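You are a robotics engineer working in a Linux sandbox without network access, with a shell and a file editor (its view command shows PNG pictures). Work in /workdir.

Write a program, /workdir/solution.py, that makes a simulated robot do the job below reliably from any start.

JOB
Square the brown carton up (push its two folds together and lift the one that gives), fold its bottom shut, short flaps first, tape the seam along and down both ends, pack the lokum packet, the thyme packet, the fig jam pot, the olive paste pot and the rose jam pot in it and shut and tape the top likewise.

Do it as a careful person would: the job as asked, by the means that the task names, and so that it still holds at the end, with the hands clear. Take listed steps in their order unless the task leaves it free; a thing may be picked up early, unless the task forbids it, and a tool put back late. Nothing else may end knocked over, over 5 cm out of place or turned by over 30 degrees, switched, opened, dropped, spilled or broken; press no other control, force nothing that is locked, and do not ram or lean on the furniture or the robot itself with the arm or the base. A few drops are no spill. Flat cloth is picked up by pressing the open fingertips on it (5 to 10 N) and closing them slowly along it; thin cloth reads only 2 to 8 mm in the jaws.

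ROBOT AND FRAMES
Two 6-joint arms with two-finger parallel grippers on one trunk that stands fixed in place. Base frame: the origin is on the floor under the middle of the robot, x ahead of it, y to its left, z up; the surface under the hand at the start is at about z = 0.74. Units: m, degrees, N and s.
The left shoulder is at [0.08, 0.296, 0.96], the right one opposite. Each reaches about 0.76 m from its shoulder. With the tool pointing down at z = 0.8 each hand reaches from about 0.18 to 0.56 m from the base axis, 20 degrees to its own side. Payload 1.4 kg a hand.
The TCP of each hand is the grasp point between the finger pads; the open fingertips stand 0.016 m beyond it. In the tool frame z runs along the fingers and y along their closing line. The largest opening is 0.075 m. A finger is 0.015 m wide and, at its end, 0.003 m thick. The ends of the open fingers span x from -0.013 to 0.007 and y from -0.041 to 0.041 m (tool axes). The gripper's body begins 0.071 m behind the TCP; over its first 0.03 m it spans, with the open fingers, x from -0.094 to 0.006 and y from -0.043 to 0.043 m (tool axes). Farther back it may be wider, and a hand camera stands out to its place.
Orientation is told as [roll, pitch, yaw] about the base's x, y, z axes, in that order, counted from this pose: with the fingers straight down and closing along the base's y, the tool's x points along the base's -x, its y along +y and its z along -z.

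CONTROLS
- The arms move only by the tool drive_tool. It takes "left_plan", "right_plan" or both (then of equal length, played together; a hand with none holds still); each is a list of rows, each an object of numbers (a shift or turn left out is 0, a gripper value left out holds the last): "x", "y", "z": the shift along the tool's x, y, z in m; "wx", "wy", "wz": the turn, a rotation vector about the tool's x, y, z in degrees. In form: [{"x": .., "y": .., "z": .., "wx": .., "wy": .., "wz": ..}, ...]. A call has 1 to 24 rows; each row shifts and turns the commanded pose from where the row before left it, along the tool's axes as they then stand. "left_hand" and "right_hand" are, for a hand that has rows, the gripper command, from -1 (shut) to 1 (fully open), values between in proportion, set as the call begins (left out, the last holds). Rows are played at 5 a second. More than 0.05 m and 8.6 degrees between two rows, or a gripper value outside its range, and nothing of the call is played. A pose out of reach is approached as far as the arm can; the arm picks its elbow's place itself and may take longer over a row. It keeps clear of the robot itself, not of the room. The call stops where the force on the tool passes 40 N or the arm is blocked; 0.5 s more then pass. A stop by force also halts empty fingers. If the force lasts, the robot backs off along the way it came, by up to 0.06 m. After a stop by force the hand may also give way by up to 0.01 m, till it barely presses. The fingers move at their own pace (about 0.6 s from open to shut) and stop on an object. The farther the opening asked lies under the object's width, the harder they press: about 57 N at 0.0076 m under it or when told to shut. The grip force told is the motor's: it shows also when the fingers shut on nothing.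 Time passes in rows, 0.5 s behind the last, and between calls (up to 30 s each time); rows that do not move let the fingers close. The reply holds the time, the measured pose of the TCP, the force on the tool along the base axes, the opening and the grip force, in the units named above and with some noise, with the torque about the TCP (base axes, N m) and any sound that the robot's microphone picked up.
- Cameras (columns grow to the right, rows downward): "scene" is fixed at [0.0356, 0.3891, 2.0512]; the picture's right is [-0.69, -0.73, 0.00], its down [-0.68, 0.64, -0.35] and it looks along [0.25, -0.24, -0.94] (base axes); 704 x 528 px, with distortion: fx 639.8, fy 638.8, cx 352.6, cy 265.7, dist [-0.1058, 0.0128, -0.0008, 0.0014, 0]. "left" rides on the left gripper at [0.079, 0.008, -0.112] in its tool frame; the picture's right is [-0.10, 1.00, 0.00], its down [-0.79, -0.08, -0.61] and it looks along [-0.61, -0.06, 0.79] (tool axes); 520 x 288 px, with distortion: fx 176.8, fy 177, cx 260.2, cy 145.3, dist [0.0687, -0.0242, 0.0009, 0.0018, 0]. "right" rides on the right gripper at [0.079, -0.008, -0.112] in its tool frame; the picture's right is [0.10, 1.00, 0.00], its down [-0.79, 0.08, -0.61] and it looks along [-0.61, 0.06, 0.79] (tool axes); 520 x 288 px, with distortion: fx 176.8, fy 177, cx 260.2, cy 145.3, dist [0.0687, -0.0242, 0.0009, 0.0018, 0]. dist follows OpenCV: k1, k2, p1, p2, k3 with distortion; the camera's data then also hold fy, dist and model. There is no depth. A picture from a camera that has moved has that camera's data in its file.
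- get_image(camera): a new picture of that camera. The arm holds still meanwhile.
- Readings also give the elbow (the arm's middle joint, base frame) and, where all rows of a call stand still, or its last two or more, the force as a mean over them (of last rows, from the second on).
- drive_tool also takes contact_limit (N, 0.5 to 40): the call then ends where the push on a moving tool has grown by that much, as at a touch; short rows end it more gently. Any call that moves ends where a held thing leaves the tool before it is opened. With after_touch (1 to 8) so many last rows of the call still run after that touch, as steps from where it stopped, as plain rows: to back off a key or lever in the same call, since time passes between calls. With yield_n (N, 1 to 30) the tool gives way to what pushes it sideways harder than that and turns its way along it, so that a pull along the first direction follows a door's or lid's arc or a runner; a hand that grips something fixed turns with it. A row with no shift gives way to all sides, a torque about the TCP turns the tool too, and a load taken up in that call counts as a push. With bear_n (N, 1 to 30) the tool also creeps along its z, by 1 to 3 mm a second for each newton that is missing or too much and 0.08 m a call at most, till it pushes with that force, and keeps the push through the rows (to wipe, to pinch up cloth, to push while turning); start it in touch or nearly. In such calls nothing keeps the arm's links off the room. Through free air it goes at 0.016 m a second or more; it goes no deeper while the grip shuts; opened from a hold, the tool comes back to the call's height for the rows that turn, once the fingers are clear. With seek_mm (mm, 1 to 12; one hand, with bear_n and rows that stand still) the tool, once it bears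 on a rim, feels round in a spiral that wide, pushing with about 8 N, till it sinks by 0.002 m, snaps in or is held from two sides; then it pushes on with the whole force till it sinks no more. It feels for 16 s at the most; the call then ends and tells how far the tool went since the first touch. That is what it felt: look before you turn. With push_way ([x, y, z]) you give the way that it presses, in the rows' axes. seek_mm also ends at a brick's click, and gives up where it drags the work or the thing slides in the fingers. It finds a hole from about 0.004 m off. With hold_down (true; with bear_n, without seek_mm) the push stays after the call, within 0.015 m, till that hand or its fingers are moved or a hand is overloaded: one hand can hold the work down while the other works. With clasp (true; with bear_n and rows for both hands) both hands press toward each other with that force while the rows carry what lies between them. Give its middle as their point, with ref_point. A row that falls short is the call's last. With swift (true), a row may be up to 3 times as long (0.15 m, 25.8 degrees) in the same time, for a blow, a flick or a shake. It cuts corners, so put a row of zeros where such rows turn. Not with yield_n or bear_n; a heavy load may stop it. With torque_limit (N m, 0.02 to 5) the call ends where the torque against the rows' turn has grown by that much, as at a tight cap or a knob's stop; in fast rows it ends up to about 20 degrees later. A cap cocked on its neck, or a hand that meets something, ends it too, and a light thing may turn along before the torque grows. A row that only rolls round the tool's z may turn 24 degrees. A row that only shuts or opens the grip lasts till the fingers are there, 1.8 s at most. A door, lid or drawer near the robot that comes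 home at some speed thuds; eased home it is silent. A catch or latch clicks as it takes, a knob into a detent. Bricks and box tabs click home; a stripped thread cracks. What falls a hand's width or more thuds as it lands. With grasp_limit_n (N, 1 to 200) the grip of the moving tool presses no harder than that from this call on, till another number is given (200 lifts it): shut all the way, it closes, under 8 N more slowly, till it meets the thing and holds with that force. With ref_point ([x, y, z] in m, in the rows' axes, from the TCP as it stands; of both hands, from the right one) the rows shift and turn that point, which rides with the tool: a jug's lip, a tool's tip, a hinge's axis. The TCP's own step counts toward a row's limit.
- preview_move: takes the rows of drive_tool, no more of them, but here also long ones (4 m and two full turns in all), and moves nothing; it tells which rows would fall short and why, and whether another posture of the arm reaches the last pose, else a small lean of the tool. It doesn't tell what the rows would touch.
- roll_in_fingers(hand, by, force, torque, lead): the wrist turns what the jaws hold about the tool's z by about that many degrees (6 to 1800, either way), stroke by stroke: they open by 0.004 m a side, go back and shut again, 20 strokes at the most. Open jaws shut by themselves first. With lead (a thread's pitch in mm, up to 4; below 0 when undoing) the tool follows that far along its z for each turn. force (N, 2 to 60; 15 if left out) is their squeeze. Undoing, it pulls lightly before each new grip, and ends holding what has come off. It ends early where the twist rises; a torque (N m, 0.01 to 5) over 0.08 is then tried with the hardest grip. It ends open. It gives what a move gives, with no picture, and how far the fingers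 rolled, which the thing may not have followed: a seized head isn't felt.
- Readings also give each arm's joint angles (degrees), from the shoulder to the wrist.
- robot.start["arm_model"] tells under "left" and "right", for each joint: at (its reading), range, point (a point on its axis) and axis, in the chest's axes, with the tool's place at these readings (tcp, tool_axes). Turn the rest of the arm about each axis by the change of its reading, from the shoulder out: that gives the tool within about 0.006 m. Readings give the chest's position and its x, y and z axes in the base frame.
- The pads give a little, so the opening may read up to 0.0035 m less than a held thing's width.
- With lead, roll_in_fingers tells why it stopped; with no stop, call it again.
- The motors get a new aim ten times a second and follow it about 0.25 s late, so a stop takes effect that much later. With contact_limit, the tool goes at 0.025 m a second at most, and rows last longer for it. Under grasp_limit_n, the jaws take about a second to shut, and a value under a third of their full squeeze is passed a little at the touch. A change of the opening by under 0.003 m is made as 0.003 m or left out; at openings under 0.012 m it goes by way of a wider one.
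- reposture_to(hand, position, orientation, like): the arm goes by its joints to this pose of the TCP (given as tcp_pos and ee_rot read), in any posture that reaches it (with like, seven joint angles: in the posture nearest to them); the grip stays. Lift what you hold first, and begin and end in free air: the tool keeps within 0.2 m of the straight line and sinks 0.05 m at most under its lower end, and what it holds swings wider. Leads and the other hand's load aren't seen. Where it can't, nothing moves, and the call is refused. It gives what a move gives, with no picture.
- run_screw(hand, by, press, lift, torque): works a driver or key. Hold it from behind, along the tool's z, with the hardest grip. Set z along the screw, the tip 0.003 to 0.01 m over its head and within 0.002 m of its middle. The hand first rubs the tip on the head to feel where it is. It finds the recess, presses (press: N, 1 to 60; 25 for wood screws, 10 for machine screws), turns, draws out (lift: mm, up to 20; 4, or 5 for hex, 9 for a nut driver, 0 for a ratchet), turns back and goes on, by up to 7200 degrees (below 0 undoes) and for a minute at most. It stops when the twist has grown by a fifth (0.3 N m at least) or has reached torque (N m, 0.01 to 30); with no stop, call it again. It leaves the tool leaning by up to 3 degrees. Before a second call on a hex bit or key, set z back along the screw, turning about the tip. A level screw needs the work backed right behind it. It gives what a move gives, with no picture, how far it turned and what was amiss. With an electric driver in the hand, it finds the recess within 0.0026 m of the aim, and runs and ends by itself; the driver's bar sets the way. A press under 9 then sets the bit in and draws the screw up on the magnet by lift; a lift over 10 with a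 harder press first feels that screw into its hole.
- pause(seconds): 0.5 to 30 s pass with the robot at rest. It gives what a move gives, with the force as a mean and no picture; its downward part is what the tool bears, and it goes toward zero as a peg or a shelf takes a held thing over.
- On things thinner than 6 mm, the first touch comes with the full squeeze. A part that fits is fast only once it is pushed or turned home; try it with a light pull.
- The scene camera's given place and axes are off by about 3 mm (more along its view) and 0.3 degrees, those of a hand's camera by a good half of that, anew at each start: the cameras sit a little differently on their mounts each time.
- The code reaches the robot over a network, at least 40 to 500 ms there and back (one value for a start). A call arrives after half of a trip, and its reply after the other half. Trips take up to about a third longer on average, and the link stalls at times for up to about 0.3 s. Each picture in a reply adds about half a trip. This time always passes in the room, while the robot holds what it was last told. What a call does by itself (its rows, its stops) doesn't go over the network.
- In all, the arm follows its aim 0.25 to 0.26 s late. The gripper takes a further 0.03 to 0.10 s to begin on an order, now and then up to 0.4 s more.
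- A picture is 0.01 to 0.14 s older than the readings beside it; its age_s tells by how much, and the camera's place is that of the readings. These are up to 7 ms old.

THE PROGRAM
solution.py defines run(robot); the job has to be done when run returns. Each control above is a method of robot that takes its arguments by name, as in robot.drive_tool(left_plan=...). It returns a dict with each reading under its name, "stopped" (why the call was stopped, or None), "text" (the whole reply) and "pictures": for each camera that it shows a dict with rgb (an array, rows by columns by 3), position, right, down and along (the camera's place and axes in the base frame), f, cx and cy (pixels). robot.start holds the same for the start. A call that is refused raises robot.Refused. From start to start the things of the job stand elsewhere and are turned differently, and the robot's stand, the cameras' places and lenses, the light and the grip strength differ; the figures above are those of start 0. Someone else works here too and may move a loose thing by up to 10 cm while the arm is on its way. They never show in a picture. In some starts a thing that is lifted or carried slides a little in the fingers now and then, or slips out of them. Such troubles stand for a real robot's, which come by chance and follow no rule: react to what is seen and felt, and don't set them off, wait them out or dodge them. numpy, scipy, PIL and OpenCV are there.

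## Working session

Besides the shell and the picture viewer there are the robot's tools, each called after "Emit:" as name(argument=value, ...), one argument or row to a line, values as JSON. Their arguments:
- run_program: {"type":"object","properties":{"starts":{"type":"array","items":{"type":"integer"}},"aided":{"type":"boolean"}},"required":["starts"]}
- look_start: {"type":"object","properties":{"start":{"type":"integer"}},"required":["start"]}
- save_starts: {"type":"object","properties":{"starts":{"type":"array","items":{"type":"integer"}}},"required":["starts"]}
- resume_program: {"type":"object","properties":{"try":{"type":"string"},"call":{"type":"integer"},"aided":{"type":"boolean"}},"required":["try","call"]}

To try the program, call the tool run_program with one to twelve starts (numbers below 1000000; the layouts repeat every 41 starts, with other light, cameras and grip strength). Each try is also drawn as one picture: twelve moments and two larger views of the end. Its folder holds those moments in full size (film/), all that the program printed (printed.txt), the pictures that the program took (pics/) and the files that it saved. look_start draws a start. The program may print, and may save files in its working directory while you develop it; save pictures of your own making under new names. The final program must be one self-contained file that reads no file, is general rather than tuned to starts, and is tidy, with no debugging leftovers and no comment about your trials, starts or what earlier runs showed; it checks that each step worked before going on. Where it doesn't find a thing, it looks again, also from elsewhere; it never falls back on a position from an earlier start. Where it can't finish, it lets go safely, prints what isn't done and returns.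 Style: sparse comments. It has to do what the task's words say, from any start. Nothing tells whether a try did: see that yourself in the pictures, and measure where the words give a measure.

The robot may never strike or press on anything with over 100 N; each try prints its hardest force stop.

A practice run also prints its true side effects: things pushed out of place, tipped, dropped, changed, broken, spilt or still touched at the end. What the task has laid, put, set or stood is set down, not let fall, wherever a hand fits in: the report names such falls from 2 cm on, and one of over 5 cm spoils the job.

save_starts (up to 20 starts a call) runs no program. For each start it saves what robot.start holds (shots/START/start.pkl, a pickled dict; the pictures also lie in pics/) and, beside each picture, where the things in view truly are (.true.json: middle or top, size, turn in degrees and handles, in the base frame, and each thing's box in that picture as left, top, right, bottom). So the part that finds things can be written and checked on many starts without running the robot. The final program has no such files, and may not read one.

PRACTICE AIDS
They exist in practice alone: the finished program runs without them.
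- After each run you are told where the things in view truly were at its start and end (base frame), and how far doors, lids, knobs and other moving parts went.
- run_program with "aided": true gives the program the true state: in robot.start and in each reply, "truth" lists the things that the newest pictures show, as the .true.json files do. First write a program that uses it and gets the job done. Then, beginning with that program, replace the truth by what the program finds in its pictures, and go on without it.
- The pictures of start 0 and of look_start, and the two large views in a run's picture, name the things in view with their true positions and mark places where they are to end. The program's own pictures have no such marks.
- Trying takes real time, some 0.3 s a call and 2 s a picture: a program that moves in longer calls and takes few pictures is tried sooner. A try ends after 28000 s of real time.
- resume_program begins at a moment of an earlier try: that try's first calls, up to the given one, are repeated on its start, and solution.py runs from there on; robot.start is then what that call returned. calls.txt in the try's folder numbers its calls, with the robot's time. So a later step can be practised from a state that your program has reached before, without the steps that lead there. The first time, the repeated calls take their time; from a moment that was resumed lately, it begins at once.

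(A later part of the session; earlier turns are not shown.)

```bash
cd /workdir && cat steps.py
```

```text
from table import *

# ---------------------------------------------------------------- the job

def finger_at(point, R, width):
    """The pose that has the end of the lower finger at the point."""
    return tip_at(point, R, V(-0.001, -np.sign(R[2, 1]) * (width / 2 + 0.002), 0.016))


def flap_push(hinge, tool, angle, force=0, gap=0, radius=0.058, along=0, way=1):
    """The fingertips on a flap, to fold it in (way 1) or out (way -1). One that leans out is first pushed level."""
    face = hinge @ Pose(ry(angle) @ V(0, 0, FLAP), ry(max(angle, 0) if way > 0 else angle))
    return Aim(tip_at(face @ V(-CARD / 2 - way * (0.0065 + gap), along, radius - FLAP), tool), way * force * face.R[:, 0])


def flap_grip(carton, along, lean, flip):
    """The tool pinching the front flap."""
    flap = carton.hinge('front') @ Pose(R=ry(carton.flaps['front'] if carton.flaps['front'] > 12 else -3))
    return flap @ tip_at(V(-CARD / 2, along, FLAP - 0.025), rx(lean) @ rz(90 * flip) @ DOWN)


def gun_at(frame, y, z, lean, tilt=0):
    """The gun with its roller over the seam, its handle leaning the way it goes."""
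    R = ry(tilt) @ -np.column_stack([V(0, sind(lean), cosd(lean)), V(0, cosd(lean), -sind(lean)), X])
    return frame @ Pose(V(0, y, z) - R @ ROLLER, R)


SIDE_GRIPS = {'left': (0.05, -45, -1), 'right': (-0.05, 40, 1)}
FLAP_GRIPS = {'left': list(product((0, 0.03), range(-60, -19, 10), [-1])), 'right': list(product((-0.04, 0, 0.04), range(-40, 41, 10), (1, -1)))}
OTHER = {'left': 'right', 'right': 'left'}
SHORT = {'left': 'near', 'right': 'far'}
# Across and along the carton, and the hand's lean.
SLOTS = {'thyme packet': (0.029, 0.054, 3), 'lokum packet': (-0.029, 0.051, 3), 'fig jam pot': (0, -0.02, 15),
         'rose jam pot': (0.03, -0.064, 30), 'olive paste pot': (-0.03, -0.064, 30)}


class Job(Tidier):
    ledge = 0.0045

    def pin(self):
        """Pins the edge of the flat carton's lower layer, which stands out a little. False if the finger missed it."""
        def at(x, z):
            point = self.carton.frame @ V(x, 0.068, z)
            slope = np.clip((point[0] - 0.188) / 0.185, 0.3, 0.53)
            return finger_at(point, self.carton.frame.R @ axes(V(slope, 0, -np.sqrt(1 - slope ** 2)), x=Y), 0.002)

        def height():
            return (self.left.pose @ finger_at(V(0, 0, 0), self.left.pose.R, 0.002).inv()).p[2] - TABLE

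        self.approach('left', [0], lambda _: [at(-0.135, 0.045)], 0, self.see)
        self.reach('left', at(-0.14, 0.015))
        self.move('left', at(-0.138, 0), Aim(at(-0.138, 0), -10 * Z), speed=0.03, wait=1)
        table = height()
        z = table + 0.005
        self.move('left', Aim(at(-0.138, 0), -Z), at(-0.136, z), at(-0.123, z), speed=0.03, wait=1)
        hs = [height() - table]
        while height() < table + self.ledge and z < table + 0.016:
            z += 0.0012
            self.move('left', at(-0.122, z), wait=1)
            hs.append(height() - table)
        self.move('left', at(-0.114, z), speed=0.03, wait=1)
        hs.append(height() - table)
        self.move('left', Aim(at(-0.114, z - 0.003), 2 * self.carton.frame.R[:, 0] - 10 * Z), speed=0.03, wait=1)
        layers = round((height() - table) / CARD)
        self.note('pin', table, *hs, height() - table)
        self.ledge -= 0.0013 * np.sign(layers - 1)
        return layers == 1

    def open_flat(self):
        """Lifts the far fold while the lower layer is pinned, and bends the walls well past square."""
        def under(y, z):
            return finger_at(frame @ V(-0.105, y, z), frame.R @ rz(np.interp(y, (-0.12, 0), (0, 15))) @ axes(Y - Z, x=-X), 0.075)

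        def lift(angle, force):
            normal = V(0, sind(angle), cosd(angle))
            return Aim(under(*(V(0, -0.03, 0.0035) + 0.123 * V(0, -cosd(angle), sind(angle)) - 0.005 * normal)[1:]), force * frame.R @ normal)

        frame = self.carton.frame
        self.travel('right', under(-0.2, 0.06), 0.075)
        if pinned := self.pin():
            frame = self.carton.frame
            self.move('right', under(-0.2, 0.06), under(-0.195, 0.014), speed=0.08)
            self.move('right', Aim(under(-0.19, 0), -Z), Aim(under(-0.158, 0), frame.R[:, 1] - 0.5 * Z), speed=0.03, wait=1)
            self.move('right', *[lift(angle, 2) for angle in (8, 17, 30)], speed=0.03)
            self.move('right', *[lift(angle, 2.5) for angle in range(45, 121, 15)], speed=0.06, wait=8)
            self.move('right', lift(100, 1), lift(80, 1), lift(60, 0), lift(40, 0), lift(40, 0).pose + frame.R @ V(-0.02, -0.05, 0.05), speed=0.07)
            self.carton = self.carton.but(angle=55, keep='front')
        pose = self.left.aim.pose
        self.move('left', pose, pose + frame.R @ V(-0.012, 0, 0.02), pose + frame.R @ V(-0.05, 0.04, 0.1), speed=0.1)
        self.see(loose=['angle'] if pinned else [])

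    def stand_up(self):
        """Hooks the upper flap of the lying carton, pinches it and stands the carton up by it."""
        def at(frame, point, pitch, width=0):
            R = ry(pitch) @ axes(V(cosd(3), sind(3), 0), y=-Z)
            return frame @ tip_at(point + 0.026 * ry(pitch)[:, 0], R, V(-0.003, width / 2, 0.016))

        def hook(pitch, raised=0, width=0.05, shift=(-0.05, 0, -0.008)):
            edge = self.carton.hinge('back') @ V(-CARD / 2, 0, FLAP)
            point = tall * X + ry(raised) @ V(-tall, 0, edge[2] - TABLE)
            return at(on_table(*edge[:2], self.carton.place[2]), point + shift, pitch, width)

        tall = WALL + 2 * FLAP
        goal = on_table(self.fold_spot[0] + 0.025, self.fold_spot[1], 0)
        pitch = self.approach('right', range(25, 44, 3), lambda pitch: [hook(pitch)], 0.05, self.see, cost=float, ample=5)
        self.reach('right', hook(pitch))
        self.move('right', hook(pitch, shift=-0.008 * Z), speed=0.06)
        self.move('right', hook(pitch, 3, 0.022, 0), hook(25, 12, 0.022, 0), speed=0.07, grip={'right': 0.022})
        self.move('right', start := hook(25, 20, 0, 0), speed=0.07, grip={'right': 0}, wait=1, grasp_limit_n=200)
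        if self.right.width < 0.001:
            raise Trouble('the flap of the lying carton is not to be taken')
        end = at(goal, tall * Z, 84)
        upright = Carton('open', [*place_of(goal), self.carton.angle, 0, 0, 0, 0])
        self.or_else = [self.carton]
        self.carton = upright.but(upright.place + (goal.p + 0.018 * X - upright.hinge('back').p) * V(1, 1, 0))
        self.move('right', *[start.toward(end, t) + (0.008 + 0.03 * sind(180 * t) + 0.012 * (t < 1)) * Z for t in (0.25, 0.5, 0.75, 1)], wait=1)
        self.move('right', Aim(end, -1.0 * Z), speed=0.04, wait=1)
        self.move('right', end + 0.002 * Z, wait=1, grip={'right': 0.012})
        self.rig.jaws('right', 0.045)
        self.move('right', end + V(-0.015, 0, 0.045), end + V(-0.04, -0.15, 0.04))
        self.see(loose=['angle'])

    def square_up(self):
        for _ in range(9):
            if self.carton.stance != 'lying':
                return
            if self.carton.angle < 40:
                self.place_flat()
                self.open_flat()
            else:
                self.park('left')
                self.stand_up()
        raise Trouble('the flat carton does not open')

    def flap_aims(self, goal, grip):
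        poses = [flap_grip(self.carton.but(place), *grip) for place in (self.carton.place, self.carton.place if goal is None else goal)]
        return [back(poses[0], 0.025) + 0.03 * Z, *poses, back(poses[1], 0.025) + 0.03 * Z]

    def take_flap(self, hand, grips, goal=None):
        """Pinches the front flap, in a way that reaches the goal too."""
        aims = partial(self.flap_aims, goal)
        for _ in range(3):
            grip = self.approach(hand, grips, aims, 0.04, self.see, cost=lambda grip: 0.1 * abs(grip[1]) + 100 * abs(grip[0]))
            self.move(hand, *aims(grip)[:2], speed=0.08)
            if self.rig.jaws(hand, 0, 40) > 0.001:
                self.move(hand, Aim(aims(grip)[1], -1.5 * Z))
                return grip
            self.leave_flap(hand)
        raise Trouble('the front flap is not to be taken')

    def leave_flap(self, hand):
        pose = self.arms[hand].aim.pose
        self.move(hand, pose)
        self.rig.jaws(hand, 0.035)
        self.move(hand, back(pose, 0.025) + 0.03 * Z, speed=0.1)

    def lead(self, hand, grip, goal):
        """Slides the carton to a place by the flap that the hand holds."""
        way = [self.carton.but(place) for place in np.linspace(self.carton.place, goal, 4)]
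        self.follow(0.09, **{hand: [Aim(flap_grip(carton, *grip), -1.5 * Z) for carton in way[1:] + way[-1:]]})
        self.carton = way[-1]

    def is_at(self, place, slack=1):
        miss = place - self.carton.place
        return np.hypot(*miss[:2]) < 0.01 * slack and abs(miss[2]) < 3 * slack

    def shift(self, goal, slack=1):
        """Slides the standing carton to a place, with as many grips as that takes."""
        def handy(choice):
            hand, aims = choice[1], partial(self.flap_aims, self.carton.place + choice[0] * miss)
            return max(self.margin(hand, aims(grip), 0.04, self.space(skip=['carton'])) for grip in FLAP_GRIPS[hand])

        for attempt in range(6):
            if self.is_at(goal, slack + 0.3 * attempt):
                return
            miss = goal - self.carton.place
            share, hand = max(product((1, 0.5, 0.25), SIDE), key=lambda choice: min(handy(choice), 10))
            stage = self.carton.place + share * miss
            self.park(OTHER[hand])
            self.lead(hand, self.take_flap(hand, FLAP_GRIPS[hand], stage), stage)
            self.leave_flap(hand)
            self.see('scene', hand)
        raise Trouble('the carton does not get to its place')

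    def fold_short(self, hand):
        """Pushes a short flap in with both open fingers, which squares the walls too, and creases it."""
        def push(angle, force=0, gap=0):
            hinge = square.hinge(wall)
            lean, spin = np.interp(angle, (0, 120, 150), ((45, 34, 27), (32, 25, 24))[hand == 'right']), (3, 8)[hand == 'right']
            tool = turn(SIDE[hand] * spin * hinge.R @ ry(angle)[:, 0]) @ hinge.R @ leaning(0, lean)
            radius, along = np.interp(angle, (0, 90), (0.051, 0.058)), -SIDE[hand] * np.interp(angle, (30, 75), (0.012, 0.002))
            return flap_push(hinge, tool, angle, force, gap, radius, along)

        wall = SHORT[hand]
        for _ in range(3):
            square, start = self.carton.but(angle=90, keep='front'), np.clip(self.carton.flaps[wall] - 15, 0, 40)
            gap = 0.025 + 0.1 * max(0, cosd(self.carton.angle) / sind(self.carton.angle)) * (hand == 'right')
            self.travel(hand, push(start, 0, gap), 0.075)
            self.move(hand, push(start, 0, gap - 0.02), push(start, 2), *[push(angle, 4.5) for angle in (15, 30, 45) if angle > start], speed=0.06)
            self.move(hand, *[push(angle, 4.5) for angle in range(60, 121, 15)], speed=0.06, grip={hand: 0.05})
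            self.sweep({hand: push}, (130, 138, 144, 144), lambda _: 5, 7.5)
            self.note('crease', wall)
            self.robot.pause(seconds=15)
            self.move(hand, *map(push, (120, 100, 80)), push(50, 0, 0.02), push(50, 0, 0.02).pose + 0.03 * SIDE[hand] * square.frame.R[:, 1] + 0.04 * Z, speed=0.1)
            self.carton = square.but(**{wall: 88})
            self.see(loose=['angle', wall])
            if self.carton.flaps[wall] > 70:
                return
        raise Trouble(f'the {wall} short flap does not stay folded')

    def bend_long(self, wall, most, lean, dwell):
        """Folds a long flap by its corner, pressing down so that the carton stays, and lets the crease set."""
        def at(angle, force=0, out=0):
            flap = self.carton.hinge(wall) @ Pose(R=ry(angle))
            return Aim(back(flap @ tip_at(V(-CARD / 2, 0.076 * side, 0.053), rx(-lean * side) @ rz(-90 * side) @ DOWN), out), -force * Z)

        side, rest = 1 if wall == 'front' else -1, 0.56 * most
        for _ in range(4):
            self.approach('left', [0], lambda _: [at(self.carton.flaps[wall], out=0.045)], 0.035, lambda: self.see('scene', 'left'))
            angle = self.carton.flaps[wall]
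            self.move('left', at(angle, out=0.045), at(angle), speed=0.07, wait=1)
            if self.rig.jaws('left', 0, 200) > 0.001:
                self.move('left', at(angle, 7), *[at(step, 7) for step in range(most % 13, most + 1, 13) if step > angle], speed=0.06, spin=25)
                self.note('crease', wall)
                self.robot.pause(seconds=dwell)
                self.move('left', at((most + rest) / 2, 4), at(angle := rest))
            self.rig.jaws('left', 0.03)
            self.move('left', at(angle, out=0.05), speed=0.08)
            self.carton = self.carton.but(**{wall: 0.92 * angle})
            self.see('scene', 'left', loose=[wall])
            if self.carton.flaps[wall] > rest - 12:
                return
        raise Trouble(f'the {wall} long flap does not bend')

    def fold_back_flap(self):
        """The right hand holds both short flaps down till the back flap lies on them."""
        def push(angle, force=0, gap=0):
            tool = self.carton.frame.R @ leaning(-145, 55) @ rz(-70)
            return flap_push(self.carton.hinge('back'), tool, angle, force, gap, np.interp(angle, (25, 88), (0.062, 0.049)), -0.005)

        def hold(up, force=0, aside=0):
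            return Aim(self.carton.frame @ tip_at(V(-0.043 - 0.1 * max(up, 0), -aside, self.carton.rim + up), leaning(0, 14)), -force * Z)

        self.approach('right', [0], lambda _: [hold(0.085, aside=0.008)], 0.075, lambda: self.see('scene', 'right'))
        self.reach('right', hold(0.04, aside=0.008).pose, speed=0.08)
        self.move('right', hold(0.012, 1), hold(-0.009, 3.5), speed=0.05)
        self.carton = self.carton.but(far=96, near=96)
        if self.carton.flaps['back'] < 18:
            self.bend_long('back', 52, 63, 1)
        start = self.carton.flaps['back']
        self.approach('left', [0], lambda _: [push(start - 2, 0, 0.02)], 0, lambda: self.see('scene', 'left'))
        self.move('left', push(start - 2, 0, 0.02), push(start), speed=0.05)
        angles = [angle for angle in (36, 50, 65, 78, 88, 88) if angle > start]
        if self.sweep({'left': push}, angles, lambda angle: np.interp(angle, (25, 55, 90), (0, 4, 6.5)), 10, {'right': hold(-0.009, 3.5)}):
            self.move('left', push(89, 10))
        self.note('crease', 'back')
        self.move('right', hold(0), hold(0.085), speed=0.1)
        self.carton = self.carton.but(back=89, far=90, near=90)
        self.park('right')
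        self.robot.pause(seconds=6)
        self.move('left', push(75), push(50), push(35), push(30, 0, 0.03), speed=0.08)
        self.carton = self.carton.but(back=52)
        self.see('scene', 'left', loose=['back'])

    def press_back_flap(self):
        """Keeps the short flaps, which lie under the back flap, out of the front flap's way."""
< truncated lines 267-447 >
...n.flaps['front'] < 75 or not self.check_tape():
            raise Trouble('the tape does not lie right')

    def drag_shut(self, goal):
        self.park('left')
        behind = self.carton.frame.R.T @ unit((self.carton.place - goal) * V(1, 1, 0))
        self.drag(goal, self.carton.rim + CARD, [0.025 * behind[:2]], (WIDE / 2, LONG / 2))

    def nudge(self, goal):
        """Brings the shut carton to a place by pushes on its walls, off their middle to turn it."""
        def contact(wall, offset):
            return rz(wall) @ V(-CARD, 0, 0) + rz(wall) @ V(-1, offset, 0) * V(WIDE, LONG, 0) / 2

        def change(wall, offset, length):
            lever = np.cross(Z, contact(wall, offset)) / 0.085
            slide = length * np.linalg.solve(np.eye(3) + np.outer(lever, lever), rz(wall)[:, 0])
            return self.carton.frame.R @ slide + np.degrees(lever @ slide / 0.085) * Z

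        def aims(wall, offset, length, option):
            spot = self.carton.frame @ Pose(contact(wall, offset) + (self.carton.rim - 0.018) * Z, rz(wall))
            return [spot @ tip_at(V(x, 0, z), tool(*option)) for x, z in ((-0.022, 0.045), (-0.022, 0), (length - 0.005, 0))]

        def tool(azimuth, lean, roll):
            return leaning(azimuth, lean) @ rz(roll)

        def hands(wall, offset, length):
            return [hand for hand in SIDE if self.choose(hand, options, partial(aims, wall, offset, length), 0, space, ample=1)]

        edge, space = Space([(Pose((0.1, 0, -0.08)), V(0.1, 0.2, 0.1))]), self.space(skip=['carton'])
        options = [option for option in product((0, -40, 40, -75, 75), (10, 25, 40), range(0, 360, 45))
                   if edge.clearance(placed(tip_at(-0.005 * X, tool(*option)), hand_balls(0))).min() > -0.008]
        pushes = list(product(range(0, 360, 90), (0, -0.4, 0.4, -0.8, 0.8), (0.008, 0.016, 0.028, 0.045)))
        if np.hypot(*(goal - self.carton.place)[:2]) > 0.05:
            self.drag_shut(goal)
        for attempt in range(12):
            if self.is_at(goal, 1.1 + 0.1 * attempt):
                return
            changes = np.array([change(*push) for push in pushes])
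            left = (goal - self.carton.place - changes) / V(0.01, 0.01, 2.5)
            then = np.linalg.norm(left[:, None] - changes / V(0.01, 0.01, 2.5), axis=2).min(1)
            ranked = [pushes[k] for k in np.argsort(np.minimum(np.linalg.norm(left, axis=1), then + 0.6) + 0.2 * np.linalg.norm(left, axis=1))]
            push, hand = next(((push, hand) for push in ranked[:30] for hand in hands(*push)), (None, None))
            if push is None:
                break
            self.park(OTHER[hand])
            way = aims(*push, self.approach(hand, options, partial(aims, *push), 0, lambda: self.see('scene', hand), cost=lambda option: 0.1 * abs(option[0])))
            self.reach(hand, way[1])
            self.move(hand, Aim(way[2], 0.6 * unit(way[2].p - way[1].p)), speed=0.04, wait=1)
            self.move(hand, *[pose + way[2].p - way[1].p - 0.02 * unit(way[2].p - way[1].p) for pose in way[1::-1]], speed=0.08)
            self.carton = self.carton.but(self.carton.place + change(*push))
            self.note('nudge', hand, push, self.carton.place.round(3))
            self.see('scene', hand)
        raise Trouble('the carton does not get to its place')

    def tip_over(self, force, askew):
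        """Lifts the carton between two fingertips beside its centre of weight, so that it swings a quarter turn. They grip only when nearly level."""
        def pivot(hand, option, y, z, gap=0, force=0):
            side, point = SIDE[hand], V(0, 0, 0.016)
            pose = tip_at(V(side * (WIDE / 2 + CARD + gap), y, z), leaning(90 + 90 * side + option[0], 78) @ rz(option[1]), point)
            return Aim(self.carton.frame @ pose, -side * force * self.carton.frame.R[:, 0], point)

        def aims(hand, option, stages=1):
            return [pivot(hand, option, *at) for y, z, top in grips[:stages] for at in ((y, z, 0.025), (y, z), (y - 0.02, top), (y - 0.02, 0.103, 0.025))]

        def both(*way, **options):
            self.rig.move(**{hand: [pivot(hand, chosen[hand], *at) for at in way] for hand in SIDE}, **options)
            self.note('tips', way[-1])

        def space():
            return self.space(skip=['carton'], more=[(self.carton.frame @ Pose((0, 0, 0.15)), V(WIDE / 2 - 0.002, LONG / 2 + 0.05, 0.16))])

        first = self.carton.stance == 'open'
        grips = [(0.04, 0.115, 0.2), (0.07, 0.1035, 0.172)] if first else [(0.057, 0.1035, 0.172)]
        (y, z, top), chosen, options = grips[0], {}, list(product((0, 5, 10, 15, 20), (0, -15, 15)))
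        square = [option for option in options if option[0] <= askew]
        if first and not all(self.choose(hand, square, partial(aims, hand, stages=2), 0, space()) for hand in SIDE):
            self.nudge(self.turn_spot)
            self.park('left')
            self.park('right')
        for hand in SIDE:
            chosen[hand] = self.approach(hand, options, partial(aims, hand), 0, lambda: self.see('scene', hand), space=space(),
                                         cost=lambda option: 0.25 * abs(option[0] - 5) + 0.1 * abs(option[1]), ample=10)
        self.note('chosen', chosen)
        for hand in SIDE:
            self.reach(hand, pivot(hand, chosen[hand], y, z, 0.012).pose)
        both((y, z, 0.002), (y, z, 0, force), speed=0.04, wait=1)
        both((y - 0.01, z + 0.04, 0, force), (y - 0.02, top, 0, force), speed=0.06, wait=10)
        both((y - 0.02, top - 0.05, 0, force), (y - 0.02, 0.103, 0, force), speed=0.05)
        both((y - 0.02, 0.103), (y - 0.02, 0.106, 0.025), speed=0.05)
        ends = (('tipped', 0.013), ('open', -0.02), ('sealed', 0.06)) if first else (('sealed', 0.037), ('tipped', -0.02))
        self.carton, *self.or_else = [Carton(stance, [*place_of(self.carton.frame @ Pose(along * Y))[:2], self.carton.place[2],
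                                                      *((93, 0, 0, 0, 0) if stance == 'sealed' else (87, 90, 90, 90, 90))]) for stance, along in ends]
        self.see()

    def turn_over(self):
        for attempt, force in enumerate((5, 5, 4, 6, 3.5, 5)):
            if self.carton.stance != 'sealed':
                self.tip_over(force, 5 if attempt else 15)
        if self.carton.stance != 'sealed':
            raise Trouble('the carton does not turn over')

    def splay(self):
        """Bends the short flaps outward, to make room for the hand."""
        def push(hand, angle, force=0, gap=0):
            azimuth, leans = ((-90, (17, 3)), (-30, (np.interp(self.pack_spot[0], (0.37, 0.395), (12, 18)), 25)))[hand == 'right']
            tool = self.carton.frame.R @ leaning(azimuth, np.interp(-angle, (0, 70), leans))
            return flap_push(self.carton.hinge(SHORT[hand]), tool, angle, force, gap, 0.056, way=-1)

        for hand in SIDE:
            self.approach(hand, [0], lambda _: [push(hand, 0, 0, 0.012).pose + 0.04 * Z], 0, lambda: self.see('scene', hand))
        self.rig.move(**{hand: [push(hand, 0, 0, 0.012).pose + 0.04 * Z, push(hand, 0, 0, 0.012), push(hand, 0)] for hand in SIDE}, speed=0.07)
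        self.sweep({hand: partial(push, hand) for hand in SIDE}, range(-10, -71, -15), lambda angle: np.interp(-angle, (0, 20, 70), (0, 3, 4)), 7)
        self.robot.pause(seconds=6)
        self.rig.move(**{hand: [push(hand, -55), push(hand, -25), push(hand, -25).pose + 0.04 * Z] for hand in SIDE}, speed=0.1)
        self.carton = self.carton.but(near=-39, far=-39)
        self.see(loose=['near', 'far'])

    def pack_good(self, name):
        _, half, is_round = GOODS[name]
        across, along, lean = SLOTS[name]
        along -= 0.018 * (not is_round)

        def pick(option):
            pose = good_grip(name, self.places[name], *option)
            return [back(pose, 0.06), pose, pose + 0.06 * Z]

        def put(x, y, z, lean):
            return self.carton.frame @ tip_at(V(x, y, z + 2 * half[2] - 0.011), ry(-400 * x) @ leaning(-90, lean), HOLD)

        def options(skip):
            return dict(hand='left', options=good_grips(name, self.places[name]), aims=pick, width=2 * half[1] + 0.024,
                        space=self.space('left', (*skip, 'tray')), cost=lambda option: 0.3 * abs(option[1] - lean))

        if self.choose(**options(GOODS)) is None and name in self.on_tray():
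            self.find_goods(self.places['tray'], self.on_tray())
            self.clear_tray()
        option = self.approach(look=lambda: self.locate(name, 'left'), **options([name] if self.choose(**options([name])) else GOODS))
        self.reach('left', pick(option)[0])
        self.move('left', pick(option)[1], speed=0.07, wait=1)
        if not 0.026 < self.rig.jaws('left', 0, 12) < 0.052:
            raise Trouble(f'the {name} is not to be taken')
        self.lift('left', name, np.array([[*HOLD + 0.012 * Z, 0.035]]), 0.06)
        self.travel('left', put(0, -0.03, 0.195, 25))
        self.see('scene', 'left')
        if not self.is_at(self.pack_spot, 3.5):
            raise Trouble('the carton is not in its place for packing')
        way = [put(0, -0.03, 0.195, 25), put(0, np.clip(along, -0.04, 0), 0.12, max(lean, 15)), put(0.8 * across, along, 0.062, lean)]
        self.move('left', *way, speed=0.08)
        self.reach('left', way[-1], 0.003)
        self.move('left', put(across, along, 0.02, lean), Aim(put(across, along, 0.013, lean), -Z), speed=0.05, wait=1)
        self.note('put', name)
        if (self.left.tip - self.left.aim.pose @ TIP)[2] > 0.016:
            raise Trouble(f'the {name} does not get to the floor of the carton')
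        self.unload('left')
        self.rig.jaws('left', self.left.width + 0.012)
        self.move('left', *way[::-1], speed=0.12)
        self.note('left', name)

    def pack(self):
        self.shift(self.pack_spot)
        if max(self.carton.flaps['near'], self.carton.flaps['far']) > -22:
            self.splay()
        self.park('right')
        for name in SLOTS:
            if name in self.places:
                self.pack_good(name)

    def fold_top_shorts(self):
        def push(hand, angle, force=0, gap=0):
            lean = np.interp(angle, (-20, 40, 100, 145), (0, 38, 38, 30))
            tool = leaning(-90, lean) if hand == 'left' else ry(-np.interp(self.pack_spot[0], (0.37, 0.395), (12, 23))) @ rx(lean) @ leaning(55, 0)
            return flap_push(self.carton.hinge(SHORT[hand]), self.carton.frame.R @ tool, angle if hand == 'left' else min(angle, 122), force, gap, 0.053)

        start = min(self.carton.flaps['near'], self.carton.flaps['far'])
        for hand in SIDE:
            self.approach(hand, [0], lambda _: [push(hand, start, 0, 0.018)], 0, lambda: self.see('scene', hand))
        self.rig.move(**{hand: [push(hand, start, 0, 0.018), push(hand, start)] for hand in SIDE}, speed=0.06)
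        self.sweep({hand: partial(push, hand) for hand in SIDE}, [*np.arange(start + 12, 135, 18), 142, 150],
                   lambda angle: np.interp(angle - start, (0, 20, 130), (0, 3, 4.5)), 7)
        self.robot.pause(seconds=12)
        self.rig.move(**{hand: [*(push(hand, angle) for angle in (130, 110, 90)), push(hand, 60, 0, 0.01),
                                push(hand, 60, 0, 0.01).pose + 0.04 * Z + 0.02 * SIDE[hand] * self.carton.frame.R[:, 1]] for hand in SIDE}, speed=0.1)
        self.carton = self.carton.but(near=90, far=72)
        self.see(loose=['near', 'far'])
        if min(self.carton.flaps['near'], self.carton.flaps['far']) < 55:
            raise Trouble('the short flaps do not stay folded')

    def put_back(self):
        self.slide_gun(self.homes['tape gun'])
        if 'tray' in self.homes:
            home = Space([(on_table(*self.homes['tray']), BULK['tray'])])
            for shift in np.arange(0, 0.3, 0.02):
                goal = self.carton.place - shift * Y
                if home.clearance(box_balls(on_table(*goal), V(WIDE / 2, LONG / 2, 0.001), 0.012)).min() > 0.015:
                    break
            if shift:
                self.drag_shut(goal)
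            self.park('right')
            self.slide_tray(self.homes['tray'])
        for hand in SIDE:
            self.park(hand)

    def let_go(self):
        """Eases off, puts down what the hands carry and takes them clear."""
        for hand, arm in self.arms.items():
            if hand in self.taken and not (arm.grips and arm.width > 0.5 * arm.carries):
                name, place, _ = self.taken[hand]
                self.places[name] = V(*(place + arm.tip)[:2] / 2, place[2])
                self.lost[self.unload(hand)] = hand, 0.15 + np.hypot(*(place - arm.tip)[:2]) / 2
            arm.rebase()
            self.move(hand, arm.aim.pose, wait=1)
            if hand in self.taken:
                continue
            if arm.grips:
                self.rig.jaws(hand, arm.width + 0.022)
            self.move(hand, back(arm.aim.pose, 0.04) + 0.04 * Z, speed=0.08)
        for hand in sorted(SIDE, key=self.taken.__contains__):
            if hand in self.taken:
                self.put_down(hand)
            self.park(hand)

    def recover(self):
        self.let_go()
        if 'unknown' not in self.things:
            self.look_over(() if min(self.carton.flaps.values()) > 85 else ('angle', *WALLS))
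            for name, (hand, radius) in list(self.lost.items()):
                self.watch(hand, ring(V(*self.places[name][:2], TABLE), 0.7 * radius, 0.03), 0.35)
                self.locate(name, hand, radius=radius)
                del self.lost[name]
            self.park('left')

    def do(self, step):
        """Does a step; after a mishap it lets go, looks at how things stand and goes on from there."""
        for attempt in range(4):
            try:
                if attempt:
                    self.recover()
                return step()
            except (Trouble, self.robot.Refused) as trouble:
                self.note('trouble', trouble)
                why = trouble
        raise Trouble(why)

    def note(self, *words):
        pass


def run(robot):
    job = Job(robot)
    steps = [(job.look_round, 'finding the things'), (job.clear_tray, 'making room'), (job.square_up, 'squaring the carton up'),
             (job.fold_bottom_shorts, 'the short bottom flaps'), (job.fold_longs, 'the long bottom flaps'), (job.tape, 'taping the bottom'),
             (job.turn_over, 'turning the carton over'), (job.pack, 'packing'), (job.fold_top_shorts, 'the short top flaps'),
             (job.fold_longs, 'the long top flaps'), (job.tape, 'taping the top'), (job.put_back, 'putting the tape gun and the tray back')]
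    for done, (step, _) in enumerate(steps):
        try:
            job.do(step)
        except Trouble as trouble:
            with suppress(Trouble, robot.Refused):
                job.let_go()
            print(f'Stopped: {trouble}. Not done: ' + ', '.join(what for _, what in steps[done:]) + '.')
            return
    print('The carton is packed and taped.')
```

```bash
cd /workdir && sed -n 265,450p steps.py
```

```text
    def press_back_flap(self):
        """Keeps the short flaps, which lie under the back flap, out of the front flap's way."""
        def press(angle, force=0, up=0):
            point = V(0.028, -0.04, self.carton.rim + CARD + 0.042 * cosd(angle) / sind(angle) + up)
            return Aim(self.carton.frame @ tip_at(point, leaning(10, 17)), -force * Z)

        self.park('left')
        self.approach('right', [0], lambda _: [press(50, up=0.03)], 0, lambda: self.see('scene', 'right'))
        self.reach('right', press(50, up=0.008).pose)
        self.move('right', press(60, 1), press(75, 3), press(88, 6), speed=0.05)
        self.carton = self.carton.but(back=88, far=90, near=90)

    def fold_bottom_shorts(self):
        """One hand holds the carton by its front flap while the other folds."""
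        if self.carton.flaps['far'] < 60:
            goal = self.carton.place + self.fold_spot - self.carton.but(angle=90, keep='front').place
            self.shift(goal, 10)
            self.lead('left', self.take_flap('left', [SIDE_GRIPS['left']]), goal)
            self.see()
            self.fold_short('right')
        if self.carton.flaps['near'] < 60:
            self.take_flap('right', [SIDE_GRIPS['right']])
            self.leave_flap('left')
            self.fold_short('left')
            self.leave_flap('right')

    def fold_longs(self):
        self.shift(self.tape_spots[self.carton.stance])
        for _ in range(3):
            if self.carton.flaps['back'] < 42:
                self.park('left')
                self.fold_back_flap()
        if self.carton.flaps['back'] < 42:
            raise Trouble('the back long flap does not stay folded')
        if self.carton.stance == 'sealed' or self.carton.flaps['front'] > 15:
            self.press_back_flap()
            self.bend_long('front', 82, 43, 12)
            self.move('right', pose := self.right.aim.pose, pose + 0.07 * Z, speed=0.1)
            self.carton = self.carton.but(back=53)
        else:
            self.bend_long('front', 82, 43, 12)

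    def take_gun(self):
        """Turns the lying gun so that the hand can take it the way that it tapes, and lifts it."""
        def aims(_):
            pose = lying_gun(self.places['tape gun']) @ TAPING_GRIP
            return [pose + 0.07 * Z, pose]

        def handy(place):
            poses = [lying_gun(place) @ grip + z * Z for grip in (TAPING_GRIP, gun_grip(-0.08, 25, -1)) for z in (0, 0.07)]
            return min(map(self.right.room, poses)) > 12

        for _ in range(3):
            if min(map(self.right.room, aims(0))) < 5:
                goal = next(filter(handy, self.spots('tape gun', range(-30, 91, 10))), None)
                if goal is None:
                    raise Trouble('there is no room to turn the tape gun')
                self.slide_gun(goal)
            self.travel('right', aims(0)[0], 0.06)
            self.locate('tape gun', 'right')
            if min(map(self.right.room, aims(0))) < 5 or aims(0)[0].gap(self.right.aim.pose)[0] > 0.02:
                continue
            self.reach('right', aims(0)[0])
            self.reach('right', aims(0)[1], speed=0.08)
            if 0.018 < self.rig.jaws('right', 0, 200) < 0.027:
                self.right.load = (4.5, TAPING_GRIP.inv() @ V(0.02, -0.005, 0))
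                return self.lift('right', 'tape gun', placed(TAPING_GRIP.inv(), GUN_BALLS), 0.1)
            self.rig.jaws('right', 0.06)
            self.move('right', aims(0)[0])
        raise Trouble('the tape gun is not to be taken')

    def hold_flaps(self):
        """Presses both long flaps down with the open left hand."""
        def press(angle, force):
            point = V(0, 0.05, self.carton.rim + CARD + 0.031 * cosd(angle) / sind(angle))
            return Aim(self.carton.frame @ tip_at(point, leaning(-90, 35)), -force * Z)

        self.approach('left', [0], lambda _: [press(45, 0).pose + 0.03 * Z], 0.075, lambda: self.see('scene', 'left'))
        self.move('left', press(45, 0), press(55, 2), press(70, 8), press(88, 14), speed=0.06, wait=1)
        self.carton = self.carton.but(front=89, back=89, near=90, far=90)
        with suppress(Trouble):
            self.see('scene', 'left')
        self.carton, self.or_else = self.carton.but(front=90, back=90), [self.carton.but(front=45, back=53)]

    def run_tape(self):
        """Up the far wall, along the seam and down the near wall, where the blade cuts."""
        def roll(y, z, lean, ahead=0, down=0, tilt=0):
            return Aim(gun_at(frame, y, z, lean, tilt) @ TAPING_GRIP, frame.R @ V(0, ahead, -down), TAPING_GRIP.inv() @ ROLLER)

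        def roller():
            return frame.inv() @ self.right.pose @ TAPING_GRIP.inv() @ ROLLER

        def hold(force, up=0, out=0):
            return Aim(frame @ tip_at(V(out, -0.025, top + up), leaning(-150, 52)), force * frame.R @ V(0, 0.2, -1))

        frame, top = self.carton.frame, self.carton.rim + CARD
        level = top + 0.007
        self.travel('right', roll(-0.14, level + 0.02, -5))
        self.move('right', roll(-0.14, level + 0.02, -5), roll(-0.14, level - 0.07, -8), speed=0.08)
        self.move('right', roll(-0.118, level - 0.07, -8), roll(-0.118, level - 0.07, -8, 5), speed=0.04, wait=1)
        wall = roller()[1]
        self.note('gun wall', level - top, wall)
        self.follow(right=[roll(wall, level - depth, -6, 5) for depth in (0.06, 0.042, 0.03, 0.025)])
        wall = roller()[1]
        self.move('right', roll(wall, level - 0.025, -6), speed=0.04)
        for _ in range(3):
            self.move('right', roll(wall - 0.004, level - 0.02, -5), roll(wall - 0.002, level + 0.004, -5), speed=0.04)
            for _ in range(4):
                self.follow(drag=1, right=[roll(wall + 0.023, level + 0.004, -5)])
                if roller()[1] > wall + 0.02:
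                    break
            self.follow(drag=2, right=[roll(wall + 0.028, level, -5, 0, 5.5)])
            if roller()[2] > level - 0.008:
                break
        else:
            raise Trouble('the roller does not get over the edge')
        self.follow(drag=2, right=[roll(wall + 0.042, level, 5, 0, 7), roll(wall + 0.06, level + 0.002, 15, 0, 7.5)])
        self.note('gun top')
        pose = self.left.aim.pose
        self.move('left', pose, pose + frame.R @ V(0, 0.02, 0.022))
        self.move('left', frame @ tip_at(V(0.12, 0.07, top + 0.06), leaning(-120, 55)), grip={'left': 0})
        for y, lean, force in ((-0.02, 28, 8), (0.02, 42, 8), (0.055, 55, 7.5), (0.08, 62, 6.5)):
            self.follow(0.05, 1.5, right=[roll(y, roller()[2], lean, 0, force)])
        self.move('left', hold(0, 0.04, 0.06), hold(0, 0.025, 0.015), hold(0, 0.008))
        if not any(self.move('left', hold(0), hold(force), speed=0.05) for force in (14, 11, 8)):
            raise Trouble('the left hand cannot hold the carton')
        self.note('gun end')
        level = roller()[2]
        for y in np.arange(0.086, 0.14, 0.008):
            self.follow(drag=1.5, right=[roll(y, level, 65, 0, 4.8)])
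            if roller()[2] < level - 0.012:
                break
        y, tilt = wall + 0.232, np.interp(frame.p[0], (0.39, 0.42), (7, 4))
        for depth in np.arange(0.024, 0.06, 0.006):
            self.follow(drag=2.5, right=[roll(y + 0.005, level - depth, 66, tilt=tilt)])
            if roller()[2] < level - 0.025:
                break
        self.follow(drag=1.5, right=[roll(y, level - 0.03, 66, -2.5, tilt=tilt), roll(y, level - 0.032, 66, -5.5, tilt=tilt)])
        y = roller()[1]
        if y < wall + 0.205 or roller()[2] > level - 0.012:
            raise Trouble('the roller does not find the near wall')
        self.follow(drag=2.5, right=[roll(y, level - depth, 71 - 180 * depth, -6, tilt=tilt + 60 * depth) for depth in (0.042, 0.054, 0.066)])
        self.note('gun down')
        self.follow(right=[roll(roller()[1], level - 0.066, lean, -4, tilt=tilt + 4) for lean in (48, 33)])
        y = roller()[1]
        self.move('left', hold(9))
        self.move('right', roll(y, level - 0.06, 50, -2, tilt=tilt + 1), roll(y + 0.006, level - 0.055, 55, tilt=tilt), speed=0.05)
        self.move('left', hold(0), hold(0, 0.025, 0.015), hold(0, 0.04, 0.05))
        self.park('left')
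        self.move('right', roll(y + 0.02, level - 0.04, 47, tilt=tilt), roll(y + 0.028, level + 0.02, 42), speed=0.08)

    def check_tape(self):
        """Whether the tape lies along the seam and down both ends. It shows badly in glare, so there are several looks."""
        for part, hand in (('top', 'left'), ('near', 'left'), ('far', 'right')):
            patches = tape_patches(self.carton, part)
            points = np.vstack([patch @ (0.035 * CORNERS * V(1, 0.4, 0)) for patch in patches])
            seen, before = [[tape_contrast(view, patch) for patch in patches] for view in self.views('scene')], []
            while np.max(seen, 0).min() < 0.08 and len(before) < 3:
                self.watch(hand, points, 0.26, before, patches[0].R[:, 2])
                seen += [[tape_contrast(view, patch) for patch in patches] for view in self.views(hand)]
                before.append(self.camera_place(hand))
            self.note('tape', part, np.round(seen, 2).tolist())
            if ((np.max(seen, 0) < 0.08) & ((np.array(seen) >= 0).sum(0) > 1)).any():
                return False
        return True

    def tape(self):
        if self.carton.flaps['front'] > 75 and self.check_tape():
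            return
        spot = self.tape_spots[self.carton.stance]
        if self.carton.flaps['front'] < 75:
            self.shift(spot, 2.3)
        elif not self.is_at(spot, 2.3):
            self.nudge(spot)
        self.take_gun()
        self.hold_flaps()
        if not self.is_at(spot, 4):
            raise Trouble('the carton is not in its place for taping')
        self.run_tape()
        self.put_down('right')
        self.park('right')
        self.look_over()
        if self.carton.flaps['front'] < 75 or not self.check_tape():
            raise Trouble('the tape does not lie right')

    def drag_shut(self, goal):
```

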